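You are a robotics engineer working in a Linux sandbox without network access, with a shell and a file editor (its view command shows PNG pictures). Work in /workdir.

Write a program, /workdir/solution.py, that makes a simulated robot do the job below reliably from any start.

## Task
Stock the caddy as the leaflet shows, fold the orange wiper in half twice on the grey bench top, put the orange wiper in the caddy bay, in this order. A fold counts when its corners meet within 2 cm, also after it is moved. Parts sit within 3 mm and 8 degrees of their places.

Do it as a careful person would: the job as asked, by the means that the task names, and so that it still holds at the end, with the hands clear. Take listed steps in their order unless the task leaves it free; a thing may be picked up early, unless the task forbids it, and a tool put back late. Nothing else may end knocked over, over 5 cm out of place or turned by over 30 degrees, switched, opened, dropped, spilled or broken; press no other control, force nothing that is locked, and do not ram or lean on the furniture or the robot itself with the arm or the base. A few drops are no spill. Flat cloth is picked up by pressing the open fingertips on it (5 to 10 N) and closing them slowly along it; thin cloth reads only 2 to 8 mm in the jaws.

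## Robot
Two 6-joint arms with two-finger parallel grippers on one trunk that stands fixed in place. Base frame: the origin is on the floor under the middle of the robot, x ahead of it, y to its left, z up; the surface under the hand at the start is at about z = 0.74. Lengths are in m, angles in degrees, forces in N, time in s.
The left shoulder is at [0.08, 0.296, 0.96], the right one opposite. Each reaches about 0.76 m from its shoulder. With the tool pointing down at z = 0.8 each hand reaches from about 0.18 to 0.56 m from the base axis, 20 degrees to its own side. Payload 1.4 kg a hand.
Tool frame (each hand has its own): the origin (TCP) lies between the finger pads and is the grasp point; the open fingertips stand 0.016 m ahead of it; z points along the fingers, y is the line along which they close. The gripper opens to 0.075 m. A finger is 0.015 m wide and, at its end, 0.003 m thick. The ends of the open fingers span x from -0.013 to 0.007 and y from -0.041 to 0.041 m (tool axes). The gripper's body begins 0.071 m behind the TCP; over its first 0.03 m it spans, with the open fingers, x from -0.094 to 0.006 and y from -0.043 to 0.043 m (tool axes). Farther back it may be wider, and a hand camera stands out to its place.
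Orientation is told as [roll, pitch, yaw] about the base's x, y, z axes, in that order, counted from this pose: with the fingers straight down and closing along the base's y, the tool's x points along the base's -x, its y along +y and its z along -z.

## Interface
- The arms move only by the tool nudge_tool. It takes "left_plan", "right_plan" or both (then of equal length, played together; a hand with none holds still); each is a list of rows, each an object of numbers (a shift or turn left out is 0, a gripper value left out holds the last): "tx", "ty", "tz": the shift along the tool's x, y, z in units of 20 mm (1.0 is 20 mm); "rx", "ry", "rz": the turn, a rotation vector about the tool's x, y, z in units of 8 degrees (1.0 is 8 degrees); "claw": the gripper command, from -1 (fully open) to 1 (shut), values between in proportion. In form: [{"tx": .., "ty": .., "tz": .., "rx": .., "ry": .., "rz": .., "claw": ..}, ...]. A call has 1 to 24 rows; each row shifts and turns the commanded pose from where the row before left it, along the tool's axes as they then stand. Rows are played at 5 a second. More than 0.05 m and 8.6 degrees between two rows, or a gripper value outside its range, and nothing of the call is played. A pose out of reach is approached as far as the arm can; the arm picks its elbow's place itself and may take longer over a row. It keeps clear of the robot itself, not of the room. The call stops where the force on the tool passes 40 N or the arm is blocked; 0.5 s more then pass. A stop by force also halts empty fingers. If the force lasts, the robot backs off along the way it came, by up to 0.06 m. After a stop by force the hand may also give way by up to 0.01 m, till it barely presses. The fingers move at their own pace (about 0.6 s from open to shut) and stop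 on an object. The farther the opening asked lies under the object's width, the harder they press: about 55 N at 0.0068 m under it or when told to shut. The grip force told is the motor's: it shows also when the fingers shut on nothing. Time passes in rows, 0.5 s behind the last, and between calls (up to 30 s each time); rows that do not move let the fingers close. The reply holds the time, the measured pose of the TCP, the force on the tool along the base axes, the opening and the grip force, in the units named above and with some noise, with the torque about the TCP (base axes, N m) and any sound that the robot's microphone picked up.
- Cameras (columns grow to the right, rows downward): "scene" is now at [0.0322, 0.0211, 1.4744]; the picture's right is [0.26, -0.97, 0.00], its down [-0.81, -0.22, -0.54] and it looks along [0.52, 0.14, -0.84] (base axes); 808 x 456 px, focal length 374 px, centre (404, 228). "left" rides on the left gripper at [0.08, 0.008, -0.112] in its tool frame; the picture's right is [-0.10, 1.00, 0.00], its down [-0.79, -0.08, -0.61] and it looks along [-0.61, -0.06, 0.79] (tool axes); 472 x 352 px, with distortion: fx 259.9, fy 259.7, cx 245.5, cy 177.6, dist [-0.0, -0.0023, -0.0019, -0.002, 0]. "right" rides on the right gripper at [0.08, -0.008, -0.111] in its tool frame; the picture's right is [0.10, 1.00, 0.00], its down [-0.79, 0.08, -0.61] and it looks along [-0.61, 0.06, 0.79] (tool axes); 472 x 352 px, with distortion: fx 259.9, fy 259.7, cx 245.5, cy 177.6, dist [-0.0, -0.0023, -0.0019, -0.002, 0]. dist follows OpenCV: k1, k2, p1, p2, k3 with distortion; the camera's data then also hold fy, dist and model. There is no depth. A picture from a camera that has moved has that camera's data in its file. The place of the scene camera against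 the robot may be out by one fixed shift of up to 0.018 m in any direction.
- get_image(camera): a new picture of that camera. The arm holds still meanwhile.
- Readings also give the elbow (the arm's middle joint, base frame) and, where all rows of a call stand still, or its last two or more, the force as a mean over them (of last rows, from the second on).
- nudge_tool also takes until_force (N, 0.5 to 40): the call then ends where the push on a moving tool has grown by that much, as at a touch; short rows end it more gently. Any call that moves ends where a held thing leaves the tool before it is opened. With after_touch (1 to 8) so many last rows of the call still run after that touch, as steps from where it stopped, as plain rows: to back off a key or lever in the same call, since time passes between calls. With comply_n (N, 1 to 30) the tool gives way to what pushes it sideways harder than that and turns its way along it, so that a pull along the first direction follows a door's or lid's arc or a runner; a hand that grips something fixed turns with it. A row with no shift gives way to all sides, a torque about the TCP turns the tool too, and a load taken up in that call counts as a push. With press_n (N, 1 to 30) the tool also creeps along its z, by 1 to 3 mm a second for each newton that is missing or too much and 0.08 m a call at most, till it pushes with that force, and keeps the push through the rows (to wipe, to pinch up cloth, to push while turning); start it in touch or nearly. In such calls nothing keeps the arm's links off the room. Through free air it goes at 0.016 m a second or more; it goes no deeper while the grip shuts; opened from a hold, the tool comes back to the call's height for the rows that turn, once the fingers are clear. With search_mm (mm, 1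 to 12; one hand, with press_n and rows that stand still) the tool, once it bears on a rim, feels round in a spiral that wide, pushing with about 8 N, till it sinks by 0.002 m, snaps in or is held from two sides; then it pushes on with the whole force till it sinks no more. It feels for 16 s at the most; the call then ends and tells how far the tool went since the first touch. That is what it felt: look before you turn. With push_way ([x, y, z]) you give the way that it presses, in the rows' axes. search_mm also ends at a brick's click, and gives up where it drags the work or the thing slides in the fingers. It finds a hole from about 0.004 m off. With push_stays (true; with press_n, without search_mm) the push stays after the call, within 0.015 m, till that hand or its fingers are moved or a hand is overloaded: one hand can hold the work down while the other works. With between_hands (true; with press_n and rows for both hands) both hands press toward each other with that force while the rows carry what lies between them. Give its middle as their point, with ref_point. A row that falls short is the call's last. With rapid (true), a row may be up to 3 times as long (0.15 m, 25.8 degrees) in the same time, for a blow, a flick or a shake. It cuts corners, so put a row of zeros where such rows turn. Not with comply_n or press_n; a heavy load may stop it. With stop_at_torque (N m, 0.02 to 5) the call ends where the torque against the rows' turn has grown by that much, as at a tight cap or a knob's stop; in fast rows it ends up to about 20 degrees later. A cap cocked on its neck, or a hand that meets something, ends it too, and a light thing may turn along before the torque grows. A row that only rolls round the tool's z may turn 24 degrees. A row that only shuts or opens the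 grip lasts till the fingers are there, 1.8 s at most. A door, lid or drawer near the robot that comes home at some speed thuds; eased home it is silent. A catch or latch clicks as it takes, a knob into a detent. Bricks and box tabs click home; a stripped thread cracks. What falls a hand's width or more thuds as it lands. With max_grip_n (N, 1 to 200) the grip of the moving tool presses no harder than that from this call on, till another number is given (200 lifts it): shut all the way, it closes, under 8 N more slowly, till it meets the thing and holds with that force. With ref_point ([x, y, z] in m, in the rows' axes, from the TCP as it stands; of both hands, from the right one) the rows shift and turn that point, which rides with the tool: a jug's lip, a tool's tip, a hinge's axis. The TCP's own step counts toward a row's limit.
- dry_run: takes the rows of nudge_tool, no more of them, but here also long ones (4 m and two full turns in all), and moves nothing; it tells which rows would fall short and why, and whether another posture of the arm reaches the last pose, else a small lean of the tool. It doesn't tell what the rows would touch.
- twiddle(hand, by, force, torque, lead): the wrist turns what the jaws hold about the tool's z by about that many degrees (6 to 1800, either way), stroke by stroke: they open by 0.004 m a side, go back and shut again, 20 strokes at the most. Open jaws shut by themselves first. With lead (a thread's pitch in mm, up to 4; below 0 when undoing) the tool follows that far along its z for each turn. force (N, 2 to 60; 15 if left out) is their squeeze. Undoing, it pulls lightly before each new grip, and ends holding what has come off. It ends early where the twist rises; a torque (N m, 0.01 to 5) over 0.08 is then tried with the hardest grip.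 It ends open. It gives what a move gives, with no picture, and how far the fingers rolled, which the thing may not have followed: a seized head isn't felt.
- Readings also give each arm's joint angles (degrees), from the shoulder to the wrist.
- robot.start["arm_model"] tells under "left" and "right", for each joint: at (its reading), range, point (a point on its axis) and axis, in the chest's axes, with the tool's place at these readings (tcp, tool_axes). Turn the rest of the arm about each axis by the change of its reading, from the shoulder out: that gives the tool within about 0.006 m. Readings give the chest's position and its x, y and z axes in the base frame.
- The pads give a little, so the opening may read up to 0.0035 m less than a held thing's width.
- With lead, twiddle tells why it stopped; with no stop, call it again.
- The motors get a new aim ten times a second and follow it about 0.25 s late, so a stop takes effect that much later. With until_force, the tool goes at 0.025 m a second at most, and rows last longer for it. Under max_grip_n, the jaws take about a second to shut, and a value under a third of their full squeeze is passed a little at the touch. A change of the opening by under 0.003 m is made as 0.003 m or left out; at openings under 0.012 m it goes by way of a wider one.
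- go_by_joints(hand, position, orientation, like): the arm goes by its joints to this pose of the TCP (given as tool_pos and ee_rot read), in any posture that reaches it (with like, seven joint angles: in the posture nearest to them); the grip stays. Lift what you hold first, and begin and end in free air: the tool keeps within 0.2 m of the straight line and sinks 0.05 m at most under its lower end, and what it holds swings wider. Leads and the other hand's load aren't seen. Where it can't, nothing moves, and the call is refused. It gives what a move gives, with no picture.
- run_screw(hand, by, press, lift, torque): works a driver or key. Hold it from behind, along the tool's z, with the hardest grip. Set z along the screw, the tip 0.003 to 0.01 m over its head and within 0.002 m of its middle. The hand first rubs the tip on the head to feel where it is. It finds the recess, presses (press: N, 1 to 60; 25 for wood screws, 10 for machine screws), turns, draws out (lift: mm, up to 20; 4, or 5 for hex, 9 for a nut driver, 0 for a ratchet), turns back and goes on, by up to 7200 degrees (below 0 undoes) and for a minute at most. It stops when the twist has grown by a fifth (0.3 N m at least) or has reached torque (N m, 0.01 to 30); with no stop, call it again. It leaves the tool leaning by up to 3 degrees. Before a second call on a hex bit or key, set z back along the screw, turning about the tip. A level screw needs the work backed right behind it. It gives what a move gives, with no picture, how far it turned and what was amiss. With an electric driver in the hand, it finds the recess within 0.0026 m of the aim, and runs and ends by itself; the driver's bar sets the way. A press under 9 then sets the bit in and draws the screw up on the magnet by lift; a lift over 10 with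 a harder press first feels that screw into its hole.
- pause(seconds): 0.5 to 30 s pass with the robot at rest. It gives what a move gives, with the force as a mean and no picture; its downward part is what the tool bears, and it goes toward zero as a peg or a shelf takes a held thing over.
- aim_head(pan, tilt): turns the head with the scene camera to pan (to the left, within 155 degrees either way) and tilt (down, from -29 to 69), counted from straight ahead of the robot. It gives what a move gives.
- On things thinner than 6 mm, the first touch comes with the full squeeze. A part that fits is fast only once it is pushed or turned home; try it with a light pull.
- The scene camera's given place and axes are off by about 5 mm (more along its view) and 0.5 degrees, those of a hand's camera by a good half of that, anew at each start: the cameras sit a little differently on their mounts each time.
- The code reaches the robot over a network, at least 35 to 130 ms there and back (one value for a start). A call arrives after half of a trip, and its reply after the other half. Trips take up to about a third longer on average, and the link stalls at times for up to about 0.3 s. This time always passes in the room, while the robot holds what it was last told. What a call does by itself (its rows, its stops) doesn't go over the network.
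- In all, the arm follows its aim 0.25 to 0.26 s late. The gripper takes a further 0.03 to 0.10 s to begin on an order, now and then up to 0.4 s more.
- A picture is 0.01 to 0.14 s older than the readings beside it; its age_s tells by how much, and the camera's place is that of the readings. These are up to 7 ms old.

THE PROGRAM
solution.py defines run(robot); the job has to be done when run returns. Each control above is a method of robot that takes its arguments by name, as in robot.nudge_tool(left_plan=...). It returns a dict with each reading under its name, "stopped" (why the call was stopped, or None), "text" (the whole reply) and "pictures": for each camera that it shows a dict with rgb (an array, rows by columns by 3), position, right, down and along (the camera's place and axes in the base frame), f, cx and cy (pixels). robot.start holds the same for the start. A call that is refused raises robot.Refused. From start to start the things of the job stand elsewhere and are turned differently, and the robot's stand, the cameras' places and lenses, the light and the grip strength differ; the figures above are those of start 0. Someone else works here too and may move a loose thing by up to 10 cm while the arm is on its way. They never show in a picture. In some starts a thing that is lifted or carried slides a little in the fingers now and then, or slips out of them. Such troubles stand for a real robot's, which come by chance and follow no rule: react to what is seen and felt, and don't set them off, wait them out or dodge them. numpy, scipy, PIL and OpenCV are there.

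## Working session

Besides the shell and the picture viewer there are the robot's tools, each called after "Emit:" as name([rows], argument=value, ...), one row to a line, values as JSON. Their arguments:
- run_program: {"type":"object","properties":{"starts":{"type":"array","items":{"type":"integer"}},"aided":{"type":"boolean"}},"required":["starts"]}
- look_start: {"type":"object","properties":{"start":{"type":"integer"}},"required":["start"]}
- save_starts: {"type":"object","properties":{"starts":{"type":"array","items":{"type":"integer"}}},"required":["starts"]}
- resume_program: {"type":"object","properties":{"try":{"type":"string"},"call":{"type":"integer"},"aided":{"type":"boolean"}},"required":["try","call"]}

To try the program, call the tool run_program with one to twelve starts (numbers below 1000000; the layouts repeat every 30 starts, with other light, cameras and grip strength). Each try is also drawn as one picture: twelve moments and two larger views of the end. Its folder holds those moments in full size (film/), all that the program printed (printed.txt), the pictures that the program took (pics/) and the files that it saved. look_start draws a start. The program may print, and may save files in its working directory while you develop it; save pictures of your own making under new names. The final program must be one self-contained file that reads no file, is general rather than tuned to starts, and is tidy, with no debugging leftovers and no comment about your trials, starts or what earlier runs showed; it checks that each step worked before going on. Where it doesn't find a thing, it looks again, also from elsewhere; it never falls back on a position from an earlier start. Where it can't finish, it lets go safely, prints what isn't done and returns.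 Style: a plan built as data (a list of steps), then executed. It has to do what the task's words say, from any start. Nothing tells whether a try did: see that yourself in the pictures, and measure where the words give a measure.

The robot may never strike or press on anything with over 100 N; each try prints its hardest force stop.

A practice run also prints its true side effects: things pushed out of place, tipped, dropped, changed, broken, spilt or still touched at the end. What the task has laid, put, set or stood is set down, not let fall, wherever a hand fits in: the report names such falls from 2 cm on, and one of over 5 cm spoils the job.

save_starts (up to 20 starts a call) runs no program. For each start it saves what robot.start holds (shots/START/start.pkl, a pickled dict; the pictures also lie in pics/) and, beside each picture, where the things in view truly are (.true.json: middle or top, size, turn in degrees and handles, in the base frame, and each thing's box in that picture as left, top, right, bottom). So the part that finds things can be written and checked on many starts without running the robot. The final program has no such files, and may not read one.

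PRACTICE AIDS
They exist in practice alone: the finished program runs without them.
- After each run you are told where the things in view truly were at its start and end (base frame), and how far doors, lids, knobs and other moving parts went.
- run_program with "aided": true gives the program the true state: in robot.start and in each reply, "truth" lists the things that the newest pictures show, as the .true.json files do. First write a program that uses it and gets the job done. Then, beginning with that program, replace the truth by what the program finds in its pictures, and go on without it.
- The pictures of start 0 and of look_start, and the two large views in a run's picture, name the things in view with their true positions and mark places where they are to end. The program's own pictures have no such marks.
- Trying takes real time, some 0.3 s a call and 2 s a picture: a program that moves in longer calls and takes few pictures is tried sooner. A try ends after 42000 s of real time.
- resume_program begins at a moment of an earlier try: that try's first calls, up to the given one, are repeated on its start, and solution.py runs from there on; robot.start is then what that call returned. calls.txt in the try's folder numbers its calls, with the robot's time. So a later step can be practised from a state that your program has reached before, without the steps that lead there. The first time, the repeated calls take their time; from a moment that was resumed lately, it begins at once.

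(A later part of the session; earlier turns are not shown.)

```bash
cd /workdir/runs; for s in 5 1 6; do echo == $s; grep -B6 "did not catch" 168_start$s/log.txt | grep -E "chosen|touch|closed \[|TROUBLE" | sed -E 's/^\[[0-9]+s (c[0-9]+) t[0-9.]+\]/\1/; s/array//g' | cut -c1-200; done; echo; echo stow openings; for d in 15[6-9]_* 16[0-9]_*; do grep -B1 -A0 "BEHIND" $d/log.txt | grep -E "closed \[|BEHIND" | sed -E 's/^\[[0-9]+s (c[0-9]+) t[0-9.]+\]//' | paste - - | sed "s/^/$d/"; done
```

```text
== 5
c167 chosen 6.244397264508724 [(-101, 0), (-86, -5)]
c172 touch {'left': (([-1. , -0.5, -0.9]), ([-0.9,  0.2,  7.6])), 'right': (([-0.7, -0.4, -1.1]), ([ 0.6, -1.4,  7.7]))}
c178 wiper closed [[0.269, -0.277, 0.744], [0.291, 0.016, 0.743], [0.534, 0.006, 0.741], [0.493, -0.285, 0.759]] 0.8 0.774 sides [0.225 0.294 0.243 0.294]
c178 closed [0.0021, 0.0]
c178 TROUBLE fold1 the fingers did not catch the wiper
c182 chosen 5.544968436556477 [(-97, 0), (-82, 0)]
c187 touch {'left': (([-0. , -0.9, -0.3]), ([-1.7, -0.2, 11.5])), 'right': (([-2.7, -1.1, -0.2]), ([-0.4, -0.4,  9.2]))}
c192 wiper closed [[0.264, -0.272, 0.744], [0.316, 0.019, 0.744], [0.534, 0.006, 0.741], [0.493, -0.285, 0.759]] 0.78 0.772 sides [0.23  0.296 0.218 0.294]
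c192 closed [0.0021, 0.0]
c192 TROUBLE fold1 the fingers did not catch the wiper
c295 chosen 3.9 [(-63, 0, ([ 0.3632, -0.2974]))]
c297 chosen 3.9 [(-63, 0, ([ 0.3654, -0.2935]))]
c300 touch {'right': (([-1.2,  1.5, -2. ]), ([-1.1, -0.6,  5.8]))}
c304 wiper closed [[0.603, -0.285, 0.749], [0.362, -0.306, 0.748], [0.586, -0.267, 0.741], [0.554, -0.026, 0.776]] 0.42 0.776 sides [0.265 0.242 0.227 0.246]
c304 closed [0.0]
c304 TROUBLE spread the fingers did not catch the wiper
c343 chosen 4.6 [(-111, 15, ([ 0.3062, -0.1512]))]
c346 touch {'left': (([-1.2, -1.4,  0.4]), ([-3.1,  1.5,  8.2]))}
c350 wiper closed [[0.402, -0.476, 0.757], [0.374, -0.284, 0.741], [0.292, -0.122, 0.767], [0.375, -0.292, 0.741]] 0.36 0.782 sides [0.187 0.195 0.183 0.191]
c350 closed [0.0]
c350 TROUBLE spread the fingers did not catch the wiper
== 1
c175 chosen 12.62440012129355 [(-62, 25), (-92, 0)]
c180 touch {'left': (([-1.8,  0.6, -1.8]), ([-0.2, -1.1, 10.6])), 'right': (([-3.5,  0.4, -3. ]), ([-0.4,  0.3,  8.2]))}
c186 wiper closed [[0.361, -0.346, 0.745], [0.603, -0.319, 0.749], [0.581, -0.044, 0.742], [0.358, -0.051, 0.747]] 0.79 0.777 sides [0.295 0.244 0.276 0.223]
c186 closed [0.0, 0.002]
c186 TROUBLE fold1 the fingers did not catch the wiper
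== 6
c294 chosen 5.721596294789148 [(-92, 30), (-92, 0)]
c299 touch {'left': (([-1.5,  0.8, -1.5]), ([0.8, 1.1, 9.3])), 'right': (([-3.8,  0.1, -3.5]), ([-0.5, -0.5,  7.4]))}
c305 wiper closed [[0.393, 0.017, 0.751], [0.596, -0.02, 0.764], [0.55, -0.291, 0.748], [0.38, -0.272, 0.741]] 0.78 0.773 sides [0.289 0.207 0.275 0.171]
c305 closed [0.0, 0.0072]
c305 TROUBLE fold1 the fingers did not catch the wiper

stow openings
156_start0 closed [0.0025]	 BEHIND 4 0.0 [ 5.  5. 57. 42.]
156_start0 closed [0.0035]	 BEHIND 12 0.7 [ 7. 25. 38. 53.]
156_start0 closed [0.0097]	 BEHIND 16 0.75 [ 6. 19. 34. 36.]
156_start0 closed [0.0075]	 BEHIND 20 0.58 [ 5. 33. 32. 49.]
156_start0 closed [0.0037]	 BEHIND 24 0.79 [ 4. 33. 38. 52.]
157_start0 closed [0.0073]	 BEHIND 4 0.0 [ 7. 26. 31. 35.]
157_start0 closed [0.0065]	 BEHIND 8 0.0 [32. 40. 43. 46.]
157_start0 closed [0.0085]	 BEHIND 12 0.0 [23. 36. 42. 50.]
157_start0 closed [0.0095]	 BEHIND 16 0.0 [25. 44. 62. 67.]
158_start0 closed [0.0073]	 BEHIND 4 0.0 [22. 29. 30. 34.]
159_start0 closed [0.004]	 BEHIND 4 1.0 [ 7. 23. 23. 34.]
159_start0 closed [0.0045]	 BEHIND 8 0.02 [31. 37. 40. 57.]
160_start0 closed [0.007]	 BEHIND 4 0.88 [24. 31. 36. 41.]
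160_start0 closed [0.0053]	 BEHIND 8 0.99 [16. 41. 43. 41.]
160_start0 closed [0.0045]	 BEHIND 12 1.0 [10. 42. 36. 32.]
160_start0 closed [0.004]	 BEHIND 16 1.0 [12. 42. 37. 33.]
162_start0 closed [0.0073]	 BEHIND 4 0.59 [ 9. 23. 29. 33.]
162_start0 closed [0.005]	 BEHIND 8 0.0 [38. 29. 39. 45.]
163_start0 closed [0.0043]	 BEHIND 4 1.0 [ 8. 25. 27. 62.]
163_start0 closed [0.0088]	 BEHIND 8 0.0 [22. 34. 40. 48.]
164_start0 closed [0.007]	 BEHIND 4 0.0 [26. 33. 36. 39.]
165_start0 closed [0.0063]	 BEHIND 4 0.0 [23. 31. 31. 48.]
166_start0 closed [0.0065]	 BEHIND 4 0.0 [28. 26. 35. 38.]
167_start0 closed [0.0032]	 BEHIND 4 0.0 [ 5.  5. 36. 36.]
168_start0 closed [0.004]	 BEHIND 48 0.0 [ 1.  8. 44. 26.]
168_start0 closed [0.005]	 BEHIND 57 1.0 [ 1. 12. 23. 43.]
168_start0 closed [0.008]	 BEHIND 61 0.0 [21. 13. 43. 46.]
168_start1 closed [0.002]	 BEHIND 57 0.0 [ 3. 10. 25.  1.]
168_start10 closed [0.0032]	 BEHIND 37 0.0 [ 3. 24. 59. 35.]
168_start10 closed [0.0022]	 BEHIND 46 1.0 [3. 4. 4. 6.]
168_start10 closed [0.004]	 BEHIND 50 0.04 [ 2. 34. 36. 29.]
168_start15 closed [0.0022]	 BEHIND 62 0.22 [ 1. 17. 26. 17.]
168_start22 closed [0.0084]	 BEHIND 64 0.74 [ 1. 21. 46. 14.]
168_start22 closed [0.0034]	 BEHIND 68 0.05 [ 1. 21. 50. 26.]
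168_start3 closed [0.0024]	 BEHIND 57 0.0 [ 1.  3. 36. 34.]
168_start3 closed [0.0024]	 BEHIND 120 0.0 [ 1. 17. 55. 40.]
168_start6 closed [0.0024]	 BEHIND 45 0.0 [ 6.  8. 48. 31.]
168_start9 closed [0.0031]	 BEHIND 154 0.0 [ 3.  5. 47. 41.]
169_start0 closed [0.0025]	 BEHIND 4 0.0 [ 5.  5. 54. 53.]
169_start0 closed [0.0055]	 BEHIND 14 0.0 [33. 32. 35. 41.]
```

```bash
cd /workdir/dev; cat > top.py <<'EOF'
"""top.py cols RUN:call ... : top-down rectified scene pictures (latest before the call) with the true corners"""
import sys,glob
from lib import *
ims=[]
for a in sys.argv[2:]:
    run,call=a.split(':'); fs=sorted(glob.glob(f'../runs/{run}/v*_scene.pkl')); v=[v for v in map(load_view,fs) if v.calls<=int(call)][-1]
    c=np.array(v.truth['orange wiper']['own_corners']); m=c.mean(0); o=Outline(v); m=o.middle; ch=Chart(m[:2]-0.21,m[:2]+0.21,0.0012)
    im=np.ascontiguousarray(np.clip(v.sample(v.project(ch.points(WIPER_Z)))*1.15,0,255).astype(np.uint8)[::-1,::-1,::-1])
    for p in c:
        q=((m[:2]+0.21-p[:2])/0.0012).astype(int); cv2.circle(im,(int(q[1]),int(q[0])),3,(255,0,0),-1); cv2.putText(im,str(round(1e3*(p[2]-BENCH_Z))),(int(q[1])+4,int(q[0])),0,0.4,(255,0,0))
    cv2.putText(im,a,(3,12),0,0.45,(0,255,0)); ims.append(im[:350,:350])
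n=int(sys.argv[1]); ims+=[ims[0]*0]*(-len(ims)%n)
cv2.imwrite('../view/v.png',np.vstack([np.hstack(ims[k:k+n]) for k in range(0,len(ims),n)]))
EOF
python3 top.py 4 168_start5:167 168_start1:175 168_start6:294 168_start0:119 168_start0:138 168_start10:85 168_start10:104 168_start10:129 168_start15:193 168_start15:237 168_start3:141 168_start3:160 >/dev/null
```

```text
(no output)
```

View /workdir/view/v.png

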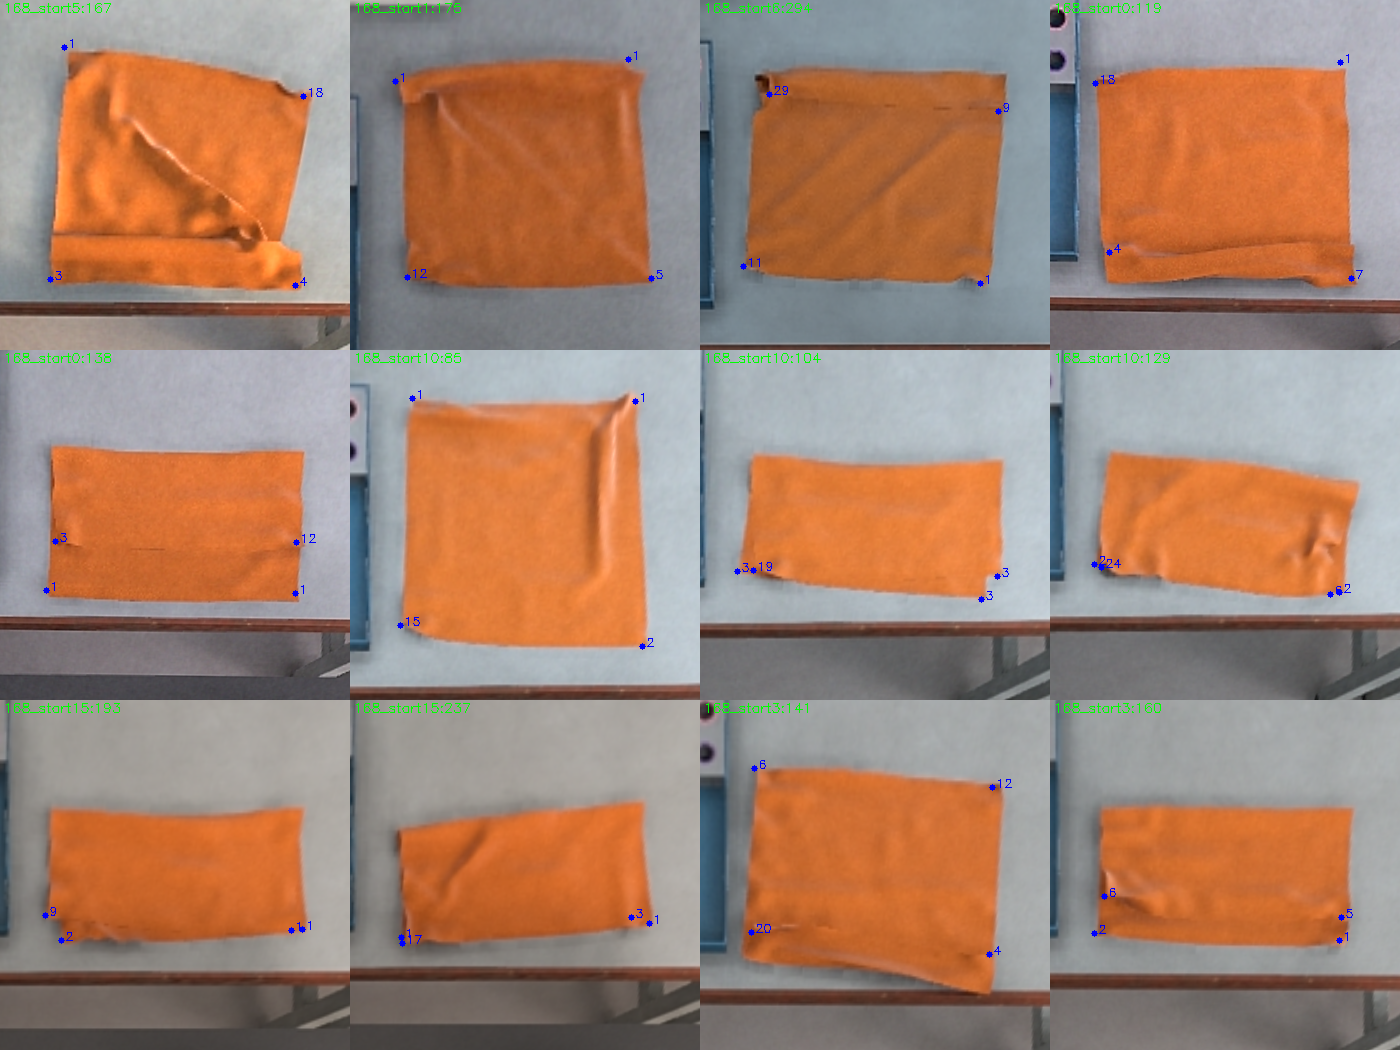

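```bash
cd /workdir/dev; cat > ed.py <<'EOF'
def sub(f,a,b,n=1):
    f='src/'+f if '/' not in f else f
    s=open(f).read(); assert a in s,(f,a); open(f,'w').write(s.replace(a,b) if n==0 else s.replace(a,b,n))
def between(f,a,b,new):
    f='src/'+f if '/' not in f else f
    s=open(f).read(); i=s.index(a); j=s.index(b,i) if b else len(s); open(f,'w').write(s[:i]+new+s[j:])
W,H,S,F,R,ST,SV='60_wiper.py','62_handling.py','64_spreading.py','66_folding.py','90_run.py','50_stocking.py','45_survey.py'
EOF
python3 - <<'EOF'
from ed import *
sub(F,'''    holds = close_on(rig, {hand: hold.moved(pose_of(seen.corners[hand] - hem.corners[hand])) for hand, hold in holds.items()})
''','''    holds = {hand: hold.moved(pose_of(seen.corners[hand] - hem.corners[hand])) for hand, hold in holds.items()}
    caught = pinch_up(rig, holds)
    again = {hand: hold.moved(pose_of(0.009 * SIDE[hand] * hem.along)) for hand, hold in holds.items() if hand not in caught}
    if again:
        hover_over(rig, room, again, 0.025)
        caught |= close_on(rig, again)
    holds = {hand: caught[hand] for hand in SIDE}
''')
sub(F,'def turn_over(rig, room, near, holds):','def turn_over(rig, room, near, holds, sighted=True):')
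sub(F,'''    holds, offsets = take_hem(rig, room, near, holds)
    hang_and_lay(rig, room, near, axes_of(holds), offsets, place, DRAWING)
    let_go''','''    holds, offsets = take_hem(rig, room, near, holds, sighted)
    hang_and_lay(rig, room, near, axes_of(holds), offsets, place, DRAWING)
    let_go''')
sub(F,'def corners_apart(','''def reopen(rig, room, outline):
    """Open the cloth that lies folded in half by the corners of its top ply."""
    hem = Hem({hand: top for hand, (top, _) in sight_plies(rig, room, outline, SIDE, 2).items()})
    turn_over(rig, room, hem, choose_holds(room, corner_pleats(hem, hem.corners)), sighted=False)


def corners_apart(''')
sub(S,'''    elif holds and clean and''','''    elif not goes and room.halved and lies_halved(rig, room, outline, 0.045):
        goes.append("reopen")
        reopen(rig, room, outline)
    elif holds and clean and''')
sub(S,'''    elif not goes and room.halved and lies_halved''','''    elif not goes and lies_halved''')
EOF
cat > plan.py <<'EOF'
real_run=run
APART=0.028
def layout_of(robot):
    return _CAL.get(start_sig(robot),{}).get('start')
def run(robot):
    n=layout_of(robot); parts,_D.until=ARGS
    with suppress(TimeUp):
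        if n is None: _D.until+=100; return real_run(robot)
        rig,caddy=dev_setup(robot); plan=make_plan()
        if n in parts: room=replace(find_room(rig.look('scene'),rig.arms),caddy=caddy)
        else: room=dev_room(caddy,rig.arms); plan=plan[-5:]
        while True:
            dbg('DONE',execute(plan,rig,room)); plan=plan[-5:]
EOF
sed -i 's/_D.time>_D.until+120/_D.time>_D.until+250/' dbg.py; ./B.sh plan.py '((),850)' 25 none.py
```

```text
(no output)
```

Emit:
run_program(starts=[25,10,22,5,6,15,0,1,2,3,8,9], aided=true)

```text
start 25: the program ran to its end; ended at 873 s after 490 calls; force stops 0; side effects: none; picture: runs/170_start25/film.png
truly, at the start (base frame, m): oil bottle middle [0.507, 0.265, 0.784], turned -85.0 degrees; spirit bottle middle [0.41, 0.229, 0.778], turned -69.0 degrees; grease pot middle [0.462, 0.385, 0.764], turned 4.0 degrees; polish bottle middle [0.58, 0.252, 0.774], turned -128.0 degrees; swab tube middle [0.555, 0.142, 0.78], turned 46.0 degrees; brass brush middle [0.453, 0.217, 0.781], turned -90.0 degrees; go gauge middle [0.301, 0.254, 0.773], turned -85.0 degrees; loupe middle [0.197, 0.29, 0.761], turned 62.0 degrees; no-go gauge middle [0.254, 0.328, 0.773], turned -67.0 degrees; bristle brush middle [0.225, 0.215, 0.781], turned -93.0 degrees; orange wiper middle [0.373, -0.197, 0.763], its own corners [[0.375, -0.222, 0.741], [0.304, -0.263, 0.741], [0.411, -0.177, 0.748], [0.425, -0.092, 0.741]], 23% lying open; grey bench top top [0.498, -0.16, 0.74], turned -90.0 degrees; caddy bay top [0.298, 0.055, 0.744], turned -90.0 degrees; care caddy middle [0.348, 0.055, 0.752], turned -90.0 degrees; leaflet middle [0.707, -0.02, 0.873], turned -88.0 degrees
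truly, at the end (base frame, m): oil bottle middle [0.507, 0.265, 0.784], turned -85.0 degrees; spirit bottle middle [0.41, 0.229, 0.778], turned -69.0 degrees; grease pot middle [0.462, 0.385, 0.764], turned 4.0 degrees; polish bottle middle [0.58, 0.252, 0.774], turned -128.0 degrees; swab tube middle [0.555, 0.142, 0.78], turned 46.0 degrees; brass brush middle [0.453, 0.217, 0.781], turned -90.0 degrees; go gauge middle [0.301, 0.254, 0.773], turned -85.0 degrees; loupe middle [0.197, 0.29, 0.761], turned 62.0 degrees; no-go gauge middle [0.254, 0.328, 0.773], turned -67.0 degrees; bristle brush middle [0.225, 0.215, 0.781], turned -93.0 degrees; orange wiper middle [0.398, -0.287, 0.753], its own corners [[0.411, -0.199, 0.752], [0.397, -0.141, 0.757], [0.327, -0.26, 0.75], [0.352, -0.305, 0.76]], 30% lying open; grey bench top top [0.498, -0.16, 0.74], turned -90.0 degrees; caddy bay top [0.298, 0.055, 0.744], turned -90.0 degrees
Trouble: the hands cannot take the wiper where it lies

start 10: the program ran to its end; ended at 879 s after 506 calls; force stops 0; side effects: none; picture: runs/170_start10/film.png
truly, at the start (base frame, m): oil bottle middle [0.657, 0.218, 0.784], turned -141.0 degrees; spirit bottle middle [0.432, 0.379, 0.778], turned 60.0 degrees; grease pot middle [0.621, 0.282, 0.764], turned 175.0 degrees; polish bottle middle [0.462, 0.266, 0.774], turned -141.0 degrees; brass brush middle [0.516, 0.292, 0.781], turned -58.0 degrees; go gauge middle [0.35, 0.187, 0.773], turned -100.0 degrees; loupe middle [0.541, 0.198, 0.761], turned 136.0 degrees; no-go gauge middle [0.447, 0.313, 0.773], turned -69.0 degrees; bristle brush middle [0.448, 0.192, 0.781], turned -62.0 degrees; orange wiper middle [0.545, -0.233, 0.762],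 its own corners [[0.55, -0.249, 0.741], [0.5, -0.331, 0.749], [0.569, -0.22, 0.741], [0.552, -0.126, 0.741]], 21% lying open; grey bench top top [0.648, -0.16, 0.74], turned -90.0 degrees; caddy bay top [0.448, 0.055, 0.744], turned -90.0 degrees; care caddy middle [0.498, 0.055, 0.752], turned -90.0 degrees
truly, at the end (base frame, m): oil bottle middle [0.657, 0.218, 0.784], turned -141.0 degrees; spirit bottle middle [0.432, 0.379, 0.778], turned 60.0 degrees; grease pot middle [0.621, 0.282, 0.764], turned 175.0 degrees; polish bottle middle [0.462, 0.266, 0.774], turned -141.0 degrees; swab tube middle [0.716, 0.376, 0.78], turned 49.0 degrees; brass brush middle [0.516, 0.292, 0.781], turned -58.0 degrees; go gauge middle [0.35, 0.187, 0.773], turned -100.0 degrees; loupe middle [0.541, 0.198, 0.761], turned 136.0 degrees; no-go gauge middle [0.447, 0.313, 0.773], turned -69.0 degrees; bristle brush middle [0.448, 0.192, 0.781], turned -62.0 degrees; orange wiper middle [0.448, 0.056, 0.753], its own corners [[0.383, 0.122, 0.746], [0.376, 0.126, 0.745], [0.39, 0.13, 0.755], [0.39, 0.119, 0.745]], 23% lying open; grey bench top top [0.648, -0.16, 0.74], turned -90.0 degrees; caddy bay top [0.448, 0.055, 0.744], turned -90.0 degrees
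Trouble: the hands cannot take the wiper where it lies
Trouble: the fingers did not catch the wiper
Trouble: a move was cut short (stopped in row 17 (right hand): the held thing left the tool; the commanded pose is now the measured one)

start 22: the program ran to its end; ended at 883 s after 469 calls; force stops 0; side effects: none; picture: runs/170_start22/film.png
truly, at the start (base frame, m): oil bottle middle [0.51, 0.236, 0.784], turned -8.0 degrees; spirit bottle middle [0.483, 0.383, 0.778], turned -88.0 degrees; grease pot middle [0.6, 0.145, 0.764], turned -93.0 degrees; polish bottle middle [0.619, 0.246, 0.774], turned 14.0 degrees; swab tube middle [0.284, 0.372, 0.78], turned 147.0 degrees; brass brush middle [0.437, 0.232, 0.781], turned -111.0 degrees; go gauge middle [0.317, 0.189, 0.773], turned -103.0 degrees; loupe middle [0.303, 0.226, 0.761], turned 92.0 degrees; no-go gauge middle [0.312, 0.273, 0.773], turned -71.0 degrees; bristle brush middle [0.441, 0.19, 0.781], turned -72.0 degrees; orange wiper middle [0.458, -0.279, 0.765], its own corners [[0.468, -0.284, 0.741], [0.403, -0.355, 0.741], [0.501, -0.26, 0.76], [0.473, -0.17, 0.741]], 19% lying open; grey bench top top [0.548, -0.16, 0.74], turned -90.0 degrees; caddy bay top [0.348, 0.055, 0.744], turned -90.0 degrees; care caddy middle [0.398, 0.055, 0.752], turned -90.0 degrees
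truly, at the end (base frame, m): oil bottle middle [0.51, 0.236, 0.784], turned -8.0 degrees; spirit bottle middle [0.483, 0.383, 0.778], turned -88.0 degrees; grease pot middle [0.6, 0.145, 0.764], turned -93.0 degrees; polish bottle middle [0.619, 0.246, 0.774], turned 14.0 degrees; swab tube middle [0.284, 0.372, 0.78], turned 147.0 degrees; brass brush middle [0.437, 0.232, 0.781], turned -111.0 degrees; go gauge middle [0.317, 0.189, 0.773], turned -103.0 degrees; loupe middle [0.303, 0.226, 0.761], turned 92.0 degrees; no-go gauge middle [0.312, 0.273, 0.773], turned -71.0 degrees; bristle brush middle [0.441, 0.19, 0.781], turned -72.0 degrees; orange wiper middle [0.347, 0.052, 0.754], its own corners [[0.283, 0.127, 0.751], [0.286, 0.096, 0.745], [0.28, 0.116, 0.746], [0.278, 0.114, 0.748]], 23% lying open; grey bench top top [0.548, -0.16, 0.74], turned -90.0 degrees; caddy bay top [0.348, 0.055, 0.744], turned -90.0 degrees; care caddy middle [0.398, 0.055, 0.752], turned -90.0 degrees

start 5: the program ran to its end; ended at 984 s after 558 calls; force stops 0; side effects: none; picture: runs/170_start5/film.png
truly, at the start (base frame, m): oil bottle middle [0.484, 0.358, 0.784], turned 125.0 degrees; spirit bottle middle [0.522, 0.534, 0.778], turned -100.0 degrees; grease pot middle [0.558, 0.401, 0.764], turned -142.0 degrees; polish bottle middle [0.389, 0.493, 0.774], turned 100.0 degrees; swab tube middle [0.729, 0.411, 0.78], turned -170.0 degrees; brass brush middle [0.505, 0.45, 0.781], turned -93.0 degrees; go gauge middle [0.408, 0.442, 0.773], turned -98.0 degrees; loupe middle [0.614, 0.388, 0.761], turned 88.0 degrees; no-go gauge middle [0.298, 0.451, 0.773], turned -85.0 degrees; bristle brush middle [0.367, 0.337, 0.781],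 turned -95.0 degrees; orange wiper middle [0.541, -0.046, 0.763], its own corners [[0.544, -0.053, 0.743], [0.485, -0.125, 0.741], [0.559, -0.022, 0.741], [0.564, 0.069, 0.741]], 24% lying open; caddy bay top [0.398, 0.205, 0.744], turned -90.0 degrees; care caddy middle [0.448, 0.205, 0.752], turned -90.0 degrees
truly, at the end (base frame, m): oil bottle middle [0.484, 0.358, 0.784], turned 125.0 degrees; spirit bottle middle [0.522, 0.534, 0.778], turned -100.0 degrees; grease pot middle [0.558, 0.401, 0.764], turned -142.0 degrees; polish bottle middle [0.389, 0.493, 0.774], turned 100.0 degrees; swab tube middle [0.729, 0.411, 0.78], turned -170.0 degrees; brass brush middle [0.505, 0.45, 0.781], turned -93.0 degrees; go gauge middle [0.408, 0.442, 0.773], turned -98.0 degrees; loupe middle [0.614, 0.388, 0.761], turned 88.0 degrees; no-go gauge middle [0.298, 0.451, 0.773], turned -85.0 degrees; bristle brush middle [0.367, 0.337, 0.781], turned -95.0 degrees; orange wiper middle [0.474, -0.118, 0.745], its own corners [[0.604, -0.219, 0.741], [0.55, -0.003, 0.741], [0.294, -0.018, 0.741], [0.419, -0.277, 0.741]], 83% lying open; grey bench top top [0.598, -0.01, 0.74], turned -90.0 degrees; caddy bay top [0.398, 0.205, 0.744], turned -90.0 degrees
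Trouble: a move was cut short (out of reach)
Trouble: the wiper's corners do not meet
Trouble: the fingers did not catch the wiper
Trouble: the fingers did not catch the wiper
Trouble: the fingers did not catch the wiper
Trouble: the fingers did not catch the wiper

start 6: the program ran to its end; ended at 877 s after 551 calls; force stops 0; side effects: none; picture: runs/170_start6/film.png
truly, at the start (base frame, m): oil bottle middle [0.556, 0.306, 0.784], turned 54.0 degrees; spirit bottle middle [0.795, 0.426, 0.778], turned -130.0 degrees; grease pot middle [0.399, 0.462, 0.764], turned -112.0 degrees; polish bottle middle [0.328, 0.315, 0.774], turned -159.0 degrees; swab tube middle [0.443, 0.383, 0.78], turned 158.0 degrees; brass brush middle [0.502, 0.376, 0.781], turned -59.0 degrees; go gauge middle [0.495, 0.333, 0.773], turned -95.0 degrees; loupe middle [0.649, 0.418, 0.761], turned 76.0 degrees; no-go gauge middle [0.351, 0.364, 0.773], turned -58.0 degrees; bristle brush middle [0.405, 0.322, 0.781], turned -78.0 degrees; orange wiper middle [0.6, -0.101, 0.763], its own corners [[0.59, -0.102, 0.742], [0.541, -0.19, 0.746], [0.63, -0.075, 0.759], [0.63, 0.018, 0.744]], 25% lying open; caddy bay top [0.448, 0.155, 0.744], turned -90.0 degrees; care caddy middle [0.498, 0.155, 0.752], turned -90.0 degrees
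truly, at the end (base frame, m): oil bottle middle [0.556, 0.306, 0.784], turned 54.0 degrees; spirit bottle middle [0.795, 0.426, 0.778], turned -130.0 degrees; grease pot middle [0.399, 0.462, 0.764], turned -112.0 degrees; polish bottle middle [0.328, 0.315, 0.774], turned -159.0 degrees; swab tube middle [0.443, 0.383, 0.78], turned 158.0 degrees; brass brush middle [0.502, 0.376, 0.781], turned -59.0 degrees; go gauge middle [0.495, 0.333, 0.773], turned -95.0 degrees; loupe middle [0.649, 0.418, 0.761], turned 76.0 degrees; no-go gauge middle [0.351, 0.364, 0.773], turned -58.0 degrees; bristle brush middle [0.405, 0.322, 0.781], turned -78.0 degrees; orange wiper middle [0.618, -0.129, 0.751], its own corners [[0.583, -0.031, 0.746], [0.584, -0.029, 0.747], [0.602, -0.265, 0.743], [0.487, -0.174, 0.752]], 46% lying open; grey bench top top [0.648, -0.06, 0.74], turned -90.0 degrees; caddy bay top [0.448, 0.155, 0.744], turned -90.0 degrees
Trouble: the wiper's corners do not meet
Trouble: the wiper's corners do not meet
Trouble: the wiper's corners do not meet
Trouble: the wiper's corners do not meet

start 15: the program ran to its end; ended at 964 s after 548 calls; force stops 0; side effects: none; picture: runs/170_start15/film.png
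truly, at the start (base frame, m): oil bottle middle [0.523, 0.217, 0.784], turned 109.0 degrees; spirit bottle middle [0.594, 0.31, 0.778], turned -38.0 degrees; grease pot middle [0.623, 0.209, 0.764], turned -127.0 degrees; polish bottle middle [0.395, 0.28, 0.774], turned 78.0 degrees; swab tube middle [0.46, 0.299, 0.78], turned -11.0 degrees; brass brush middle [0.523, 0.279, 0.781], turned -75.0 degrees; go gauge middle [0.341, 0.217, 0.773], turned -99.0 degrees; loupe middle [0.345, 0.321, 0.761], turned -153.0 degrees; no-go gauge middle [0.343, 0.267, 0.773], turned -120.0 degrees; bristle brush middle [0.425, 0.228, 0.781], turned -87.0 degrees; orange wiper middle [0.539, -0.325, 0.765], its own corners [[0.526, -0.315, 0.741], [0.492, -0.413, 0.741], [0.579, -0.31, 0.741], [0.567, -0.213, 0.748]], 19% lying open; grey bench top top [0.598, -0.16, 0.74], turned -90.0 degrees; caddy bay top [0.398, 0.055, 0.744], turned -90.0 degrees; care caddy middle [0.448, 0.055, 0.752], turned -90.0 degrees
truly, at the end (base frame, m): spirit bottle middle [0.594, 0.31, 0.778], turned -38.0 degrees; polish bottle middle [0.395, 0.28, 0.774], turned 78.0 degrees; swab tube middle [0.46, 0.299, 0.78], turned -11.0 degrees; brass brush middle [0.523, 0.279, 0.781], turned -75.0 degrees; go gauge middle [0.341, 0.217, 0.773], turned -99.0 degrees; loupe middle [0.345, 0.321, 0.761], turned -153.0 degrees; no-go gauge middle [0.343, 0.267, 0.773], turned -120.0 degrees; bristle brush middle [0.425, 0.228, 0.781], turned -87.0 degrees; orange wiper middle [0.396, 0.08, 0.752], its own corners [[0.334, 0.168, 0.745], [0.347, 0.155, 0.745], [0.354, 0.151, 0.745], [0.334, 0.151, 0.759]], 26% lying open; grey bench top top [0.598, -0.16, 0.74], turned -90.0 degrees; caddy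 bay top [0.397, 0.089, 0.744], turned -98.0 degrees; care caddy middle [0.446, 0.082, 0.752], turned -98.0 degrees
Trouble: the wiper's corners do not meet
Trouble: the wiper's corners do not meet

start 0: the program ran to its end; ended at 997 s after 591 calls; force stops 0; side effects: none; picture: runs/170_start0/film.png
truly, at the start (base frame, m): spirit bottle middle [0.304, 0.44, 0.778], turned 89.0 degrees; grease pot middle [0.709, 0.355, 0.764], turned -65.0 degrees; polish bottle middle [0.298, 0.344, 0.774], turned 88.0 degrees; swab tube middle [0.407, 0.429, 0.78], turned 78.0 degrees; brass brush middle [0.587, 0.288, 0.781], turned -69.0 degrees; go gauge middle [0.465, 0.403, 0.773], turned -94.0 degrees; loupe middle [0.537, 0.34, 0.761], turned -34.0 degrees; no-go gauge middle [0.393, 0.343, 0.773], turned -64.0 degrees; bristle brush middle [0.352, 0.333, 0.781], turned -68.0 degrees; orange wiper middle [0.424, -0.151, 0.764], its own corners [[0.425, -0.152, 0.741], [0.429, -0.251, 0.747], [0.478, -0.137, 0.753], [0.371, -0.069, 0.741]], 18% lying open; grey bench top top [0.598, -0.06, 0.74], turned -90.0 degrees; caddy bay top [0.398, 0.155, 0.744], turned -90.0 degrees; care caddy middle [0.448, 0.155, 0.752], turned -90.0 degrees
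truly, at the end (base frame, m): oil bottle middle [0.612, 0.344, 0.784], turned -157.0 degrees; spirit bottle middle [0.304, 0.44, 0.778], turned 89.0 degrees; grease pot middle [0.709, 0.355, 0.764], turned -65.0 degrees; polish bottle middle [0.298, 0.344, 0.774], turned 88.0 degrees; swab tube middle [0.407, 0.429, 0.78], turned 78.0 degrees; brass brush middle [0.587, 0.288, 0.781], turned -69.0 degrees; go gauge middle [0.465, 0.403, 0.773], turned -94.0 degrees; loupe middle [0.537, 0.34, 0.761], turned -34.0 degrees; no-go gauge middle [0.393, 0.343, 0.773], turned -64.0 degrees; bristle brush middle [0.352, 0.333, 0.781], turned -68.0 degrees; orange wiper middle [0.359, -0.155, 0.745], its own corners [[0.289, -0.302, 0.741], [0.305, -0.241, 0.743], [0.294, -0.018, 0.749], [0.297, -0.007, 0.745]], 48% lying open; grey bench top top [0.598, -0.06, 0.74], turned -90.0 degrees; caddy bay top [0.398, 0.155, 0.744], turned -90.0 degrees
Trouble: a move was cut short (out of reach)
Trouble: the wiper's corners do not meet

start 1: the program ran to its end; ended at 1110 s after 588 calls; force stops 0; side effects: none; picture: runs/170_start1/film.png
truly, at the start (base frame, m): oil bottle middle [0.482, 0.333, 0.784], turned 59.0 degrees; grease pot middle [0.513, 0.272, 0.764], turned -103.0 degrees; polish bottle middle [0.621, 0.205, 0.774], turned 28.0 degrees; swab tube middle [0.294, 0.373, 0.78], turned 173.0 degrees; brass brush middle [0.423, 0.301, 0.781], turned -76.0 degrees; go gauge middle [0.285, 0.298, 0.773], turned -120.0 degrees; loupe middle [0.555, 0.34, 0.761], turned -21.0 degrees; no-go gauge middle [0.323, 0.33, 0.773], turned -71.0 degrees; bristle brush middle [0.371, 0.283, 0.781], turned -89.0 degrees; orange wiper middle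 [0.482, -0.222, 0.766], its own corners [[0.471, -0.211, 0.741], [0.436, -0.305, 0.741], [0.522, -0.212, 0.741], [0.487, -0.108, 0.741]], 19% lying open; grey bench top top [0.548, -0.11, 0.74], turned -90.0 degrees; caddy bay top [0.348, 0.105, 0.744], turned -90.0 degrees; care caddy middle [0.398, 0.105, 0.752], turned -90.0 degrees
truly, at the end (base frame, m): oil bottle middle [0.482, 0.333, 0.784], turned 59.0 degrees; spirit bottle middle [0.641, 0.359, 0.778], turned -139.0 degrees; grease pot middle [0.513, 0.272, 0.764], turned -103.0 degrees; polish bottle middle [0.621, 0.205, 0.774], turned 28.0 degrees; swab tube middle [0.294, 0.373, 0.78], turned 173.0 degrees; brass brush middle [0.423, 0.301, 0.781], turned -76.0 degrees; go gauge middle [0.285, 0.298, 0.773], turned -120.0 degrees; loupe middle [0.555, 0.34, 0.761], turned -21.0 degrees; no-go gauge middle [0.323, 0.33, 0.773], turned -71.0 degrees; bristle brush middle [0.371, 0.283, 0.781], turned -89.0 degrees; orange wiper middle [0.373, -0.191, 0.744], its own corners [[0.322, -0.339, 0.749], [0.301, -0.332, 0.752], [0.288, -0.048, 0.748], [0.341, -0.061, 0.756]], 52% lying open; grey bench top top [0.548, -0.11, 0.74], turned -90.0 degrees; caddy bay top [0.348, 0.105, 0.744], turned -90.0 degrees
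Trouble: the hands cannot take the wiper where it lies

start 2: the program ran to its end; ended at 932 s after 532 calls; force stops 0; side effects: none; picture: runs/170_start2/film.png
truly, at the start (base frame, m): oil bottle middle [0.673, 0.097, 0.784], turned -25.0 degrees; spirit bottle middle [0.434, 0.396, 0.778], turned 99.0 degrees; grease pot middle [0.646, 0.214, 0.764], turned 51.0 degrees; polish bottle middle [0.497, 0.35, 0.774], turned -48.0 degrees; swab tube middle [0.575, 0.346, 0.78], turned -146.0 degrees; brass brush middle [0.493, 0.302, 0.781], turned -73.0 degrees; go gauge middle [0.363, 0.246, 0.773], turned -62.0 degrees; loupe middle [0.504, 0.241, 0.761], turned 89.0 degrees; no-go gauge middle [0.283, 0.22, 0.773], turned -106.0 degrees; bristle brush middle [0.436, 0.254, 0.781], turned -82.0 degrees; orange wiper middle [0.546, -0.233, 0.764], its own corners [[0.55, -0.258, 0.741], [0.528, -0.312, 0.744], [0.571, -0.208, 0.751], [0.534, -0.111, 0.741]], 25% lying open; grey bench top top [0.598, -0.16, 0.74], turned -90.0 degrees; caddy bay top [0.398, 0.055, 0.744], turned -90.0 degrees; care caddy middle [0.448, 0.055, 0.752], turned -90.0 degrees
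truly, at the end (base frame, m): oil bottle middle [0.673, 0.097, 0.784], turned -25.0 degrees; spirit bottle middle [0.434, 0.396, 0.778], turned 99.0 degrees; grease pot middle [0.646, 0.214, 0.764], turned 51.0 degrees; polish bottle middle [0.497, 0.35, 0.774], turned -48.0 degrees; swab tube middle [0.575, 0.346, 0.78], turned -146.0 degrees; brass brush middle [0.493, 0.302, 0.781], turned -73.0 degrees; go gauge middle [0.363, 0.246, 0.773], turned -62.0 degrees; loupe middle [0.504, 0.241, 0.761], turned 89.0 degrees; no-go gauge middle [0.283, 0.22, 0.773], turned -106.0 degrees; bristle brush middle [0.436, 0.254, 0.781], turned -82.0 degrees; orange wiper middle [0.346, -0.196, 0.748], its own corners [[0.286, -0.094, 0.747], [0.292, -0.094, 0.743], [0.288, -0.094, 0.741], [0.275, -0.335, 0.744]], 34% lying open; grey bench top top [0.598, -0.16, 0.74], turned -90.0 degrees; caddy bay top [0.398, 0.055, 0.744], turned -90.0 degrees
Trouble: the hands cannot take the wiper where it lies

start 3: the program ran to its end; ended at 985 s after 538 calls; force stops 0; side effects: none; picture: runs/170_start3/film.png
truly, at the start (base frame, m): oil bottle middle [0.387, 0.395, 0.784], turned -43.0 degrees; spirit bottle middle [0.698, 0.391, 0.778], turned 142.0 degrees; grease pot middle [0.318, 0.297, 0.764], turned -92.0 degrees; polish bottle middle [0.565, 0.319, 0.774], turned 123.0 degrees; swab tube middle [0.467, 0.314, 0.78], turned 97.0 degrees; brass brush middle [0.62, 0.351, 0.781], turned -60.0 degrees; go gauge middle [0.36, 0.285, 0.773], turned -116.0 degrees; loupe middle [0.678, 0.327, 0.761], turned 93.0 degrees; no-go gauge middle [0.41, 0.291, 0.773], turned -69.0 degrees; bristle brush middle [0.571, 0.239, 0.781], turned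 -63.0 degrees; orange wiper middle [0.599, -0.229, 0.763], its own corners [[0.594, -0.241, 0.742], [0.592, -0.314, 0.741], [0.639, -0.219, 0.741], [0.57, -0.114, 0.741]], 22% lying open; grey bench top top [0.648, -0.11, 0.74], turned -90.0 degrees; caddy bay top [0.448, 0.105, 0.744], turned -90.0 degrees; care caddy middle [0.498, 0.105, 0.752], turned -90.0 degrees
truly, at the end (base frame, m): oil bottle middle [0.387, 0.395, 0.784], turned -43.0 degrees; spirit bottle middle [0.698, 0.391, 0.778], turned 142.0 degrees; grease pot middle [0.318, 0.297, 0.764], turned -92.0 degrees; polish bottle middle [0.565, 0.319, 0.774], turned 123.0 degrees; swab tube middle [0.467, 0.314, 0.78], turned 97.0 degrees; brass brush middle [0.62, 0.351, 0.781], turned -60.0 degrees; go gauge middle [0.36, 0.285, 0.773], turned -116.0 degrees; loupe middle [0.678, 0.327, 0.761], turned 93.0 degrees; no-go gauge middle [0.41, 0.291, 0.773], turned -69.0 degrees; bristle brush middle [0.571, 0.239, 0.781], turned -63.0 degrees; orange wiper middle [0.536, -0.152, 0.746], its own corners [[0.474, -0.022, 0.741], [0.593, -0.075, 0.741], [0.643, -0.329, 0.746], [0.369, -0.253, 0.749]], 78% lying open; grey bench top top [0.648, -0.11, 0.74], turned -90.0 degrees; caddy bay top [0.448, 0.105, 0.744], turned -90.0 degrees
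Trouble: the hands cannot take the wiper where it lies

start 8: the program ran to its end; ended at 877 s after 483 calls; force stops 0; side effects: none; picture: runs/170_start8/film.png
truly, at the start (base frame, m): oil bottle middle [0.673, 0.276, 0.784], turned -12.0 degrees; spirit bottle middle [0.494, 0.366, 0.778], turned -85.0 degrees; grease pot middle [0.385, 0.427, 0.764], turned 15.0 degrees; polish bottle middle [0.694, 0.178, 0.774], turned -16.0 degrees; swab tube middle [0.685, 0.399, 0.78], turned -97.0 degrees; brass brush middle [0.405, 0.283, 0.781], turned -95.0 degrees; go gauge middle [0.498, 0.264, 0.773], turned -71.0 degrees; loupe middle [0.555, 0.251, 0.761], turned -32.0 degrees; no-go gauge middle [0.474, 0.31, 0.773], turned -116.0 degrees; bristle brush middle [0.446, 0.256, 0.781], turned -73.0 degrees; orange wiper middle [0.565, -0.143, 0.763], its own corners [[0.572, -0.166, 0.741], [0.528, -0.234, 0.746], [0.578, -0.106, 0.741], [0.562, -0.022, 0.742]], 24% lying open; grey bench top top [0.648, -0.11, 0.74], turned -90.0 degrees; caddy bay top [0.448, 0.105, 0.744], turned -90.0 degrees; care caddy middle [0.498, 0.105, 0.752], turned -90.0 degrees
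truly, at the end (base frame, m): oil bottle middle [0.673, 0.276, 0.784], turned -12.0 degrees; spirit bottle middle [0.494, 0.366, 0.778], turned -85.0 degrees; grease pot middle [0.385, 0.427, 0.764], turned 15.0 degrees; polish bottle middle [0.694, 0.178, 0.774], turned -16.0 degrees; swab tube middle [0.685, 0.399, 0.78], turned -97.0 degrees; brass brush middle [0.405, 0.283, 0.781], turned -95.0 degrees; go gauge middle [0.498, 0.264, 0.773], turned -71.0 degrees; loupe middle [0.555, 0.251, 0.761], turned -32.0 degrees; no-go gauge middle [0.474, 0.31, 0.773], turned -116.0 degrees; bristle brush middle [0.446, 0.256, 0.781], turned -73.0 degrees; orange wiper middle [0.527, -0.178, 0.743], its own corners [[0.574, -0.03, 0.743], [0.561, -0.312, 0.747], [0.403, -0.325, 0.743], [0.406, -0.044, 0.755]], 74% lying open; grey bench top top [0.648, -0.11, 0.74], turned -90.0 degrees; caddy bay top [0.448, 0.105, 0.744], turned -90.0 degrees

start 9: the program ran to its end; ended at 854 s after 467 calls; force stops 0; side effects: none; picture: runs/170_start9/film.png
truly, at the start (base frame, m): oil bottle middle [0.505, 0.22, 0.784], turned -8.0 degrees; spirit bottle middle [0.382, 0.401, 0.778], turned -30.0 degrees; grease pot middle [0.639, 0.079, 0.764], turned -62.0 degrees; polish bottle middle [0.56, 0.309, 0.774], turned -44.0 degrees; swab tube middle [0.635, 0.394, 0.78], turned 127.0 degrees; brass brush middle [0.564, 0.258, 0.781], turned -62.0 degrees; go gauge middle [0.303, 0.233, 0.773], turned -108.0 degrees; loupe middle [0.336, 0.288, 0.761], turned 58.0 degrees; no-go gauge middle [0.379, 0.255, 0.773], turned -85.0 degrees; bristle brush middle [0.423, 0.197, 0.781], turned -123.0 degrees; orange wiper middle [0.468, -0.257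, 0.761], its own corners [[0.459, -0.256, 0.741], [0.394, -0.328, 0.741], [0.495, -0.233, 0.742], [0.492, -0.137, 0.742]], 22% lying open; grey bench top top [0.598, -0.16, 0.74], turned -90.0 degrees; caddy bay top [0.398, 0.055, 0.744], turned -90.0 degrees; care caddy middle [0.448, 0.055, 0.752], turned -90.0 degrees
truly, at the end (base frame, m): oil bottle middle [0.505, 0.22, 0.784], turned -8.0 degrees; grease pot middle [0.639, 0.079, 0.764], turned -62.0 degrees; polish bottle middle [0.56, 0.309, 0.774], turned -44.0 degrees; swab tube middle [0.635, 0.394, 0.78], turned 127.0 degrees; brass brush middle [0.564, 0.258, 0.781], turned -62.0 degrees; go gauge middle [0.303, 0.233, 0.773], turned -108.0 degrees; loupe middle [0.336, 0.288, 0.761], turned 58.0 degrees; no-go gauge middle [0.379, 0.255, 0.773], turned -85.0 degrees; bristle brush middle [0.423, 0.197, 0.781], turned -123.0 degrees; orange wiper middle [0.398, 0.053, 0.751], its own corners [[0.336, 0.127, 0.745], [0.33, 0.115, 0.745], [0.327, 0.119, 0.754], [0.331, 0.126, 0.746]], 25% lying open; grey bench top top [0.598, -0.16, 0.74], turned -90.0 degrees; caddy bay top [0.398, 0.055, 0.744], turned -90.0 degrees; care caddy middle [0.448, 0.055, 0.752], turned -90.0 degrees; leaflet middle [0.806, 0.075, 0.873], turned -90.0 degrees
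Trouble: the hands cannot take the wiper where it lies
```

```bash
cd /workdir/dev; ./RR.sh 170
```

```text
170_start0: unfold- drawback+c88 fold1(32/75)+c107 !t_short_(out_of_reach) align(32/75)- align(8/26)+c255 fold2(29)- unfold- unfold+c507 fold1(42/19)+c526 !'s_corners_do_not_meet align(42/19)- t 997.1
170_start1: unfold+c95 fold1(24/52)+c115 align(5/10)+c185 fold2(12)+c218 stow(14)+c250 !he_wiper_where_it_lies fetch(14)- fetch- unfold- drawback- drawback- turnover- turnover- unfold+c569 fold1(22/55)+c588 t 1109.5
170_start10: unfold+c101 fold1(18/29)+c120 align(10/10)+c151 fold2(18)+c183 stow(33)+c214 !he_wiper_where_it_lies fetch(33)- !id_not_catch_the_wiper fetch- fetch- !_now_the_measured_one) unfold- unfold+c375 fold1(23/28)+c395 align(2/12)+c445 fold2(19)+c477 stow(18)- t 879.4
170_start15: unfold- turnover- drawback+c151 fold1(35/53)+c171 !'s_corners_do_not_meet align(35/53)- !'s_corners_do_not_meet align(36/33)- unfold- turnover- turnover+c453 fold1(12/8)+c473 align(6/9)+c485 fold2(28)+c517 stow(26)+c548 t 963.7
170_start2: unfold- turnover- drawback+c139 fold1(33/32)+c159 align(14/15)+c191 fold2(35)+c222 stow(30)+c254 !he_wiper_where_it_lies fetch(30)- fetch- unfold- unfold+c453 fold1(32/25)+c472 align(18/4)+c502 fold2(242)- t 931.5
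170_start22: unfold- turnover- drawback- turnover- unfold- turnover- turnover- turnover+c354 fold1(27/30)+c373 align(25/28)+c405 fold2(30)+c437 stow(32)+c469 t 883.2
170_start25: unfold- turnover+c113 fold1(18/22)+c132 align(11/14)+c181 fold2(28)+c213 stow(52)- fetch- unfold+c337 fold1(26/22)+c356 align(11/17)+c408 fold2(21)+c438 stow(22)+c469 !he_wiper_where_it_lies fetch(22)- fetch- t 872.5
170_start3: unfold- drawback+c124 fold1(21/36)+c144 align(10/10)+c176 fold2(19)+c209 stow(24)+c239 !he_wiper_where_it_lies fetch(24)- fetch- unfold+c334 fold1(44/40)+c355 align(10/20)- reopen- unfold- t 985.1
170_start5: unfold- turnover+c112 fold1(48/28)+c132 !t_short_(out_of_reach) align(48/28)- !'s_corners_do_not_meet align(35/46)- !id_not_catch_the_wiper unfold- !id_not_catch_the_wiper unfold- !id_not_catch_the_wiper unfold- !id_not_catch_the_wiper unfold- fetch- unfold- turnover- unfold- t 983.5
170_start6: unfold- turnover- drawback+c153 fold1(26/32)+c173 !'s_corners_do_not_meet align(26/32)- !'s_corners_do_not_meet align(40/3)- reopen- unfold+c383 fold1(31/30)+c402 !'s_corners_do_not_meet align(31/30)- !'s_corners_do_not_meet align(12/20)- reopen- t 877.2
170_start8: unfold- drawback- unfold- drawback+c247 fold1(25/78)+c265 align(13/69)+c295 fold2(78)+c327 stow(82)- fetch- unfold- turnover- turnover- t 877.1
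170_start9: unfold+c78 fold1(28/27)+c97 align(7/3)+c127 fold2(21)+c158 stow(12)+c189 !he_wiper_where_it_lies fetch(12)- fetch- unfold- unfold+c337 fold1(28/27)+c356 align(5/10)+c406 fold2(18)+c437 stow(15)+c467 t 853.7
```

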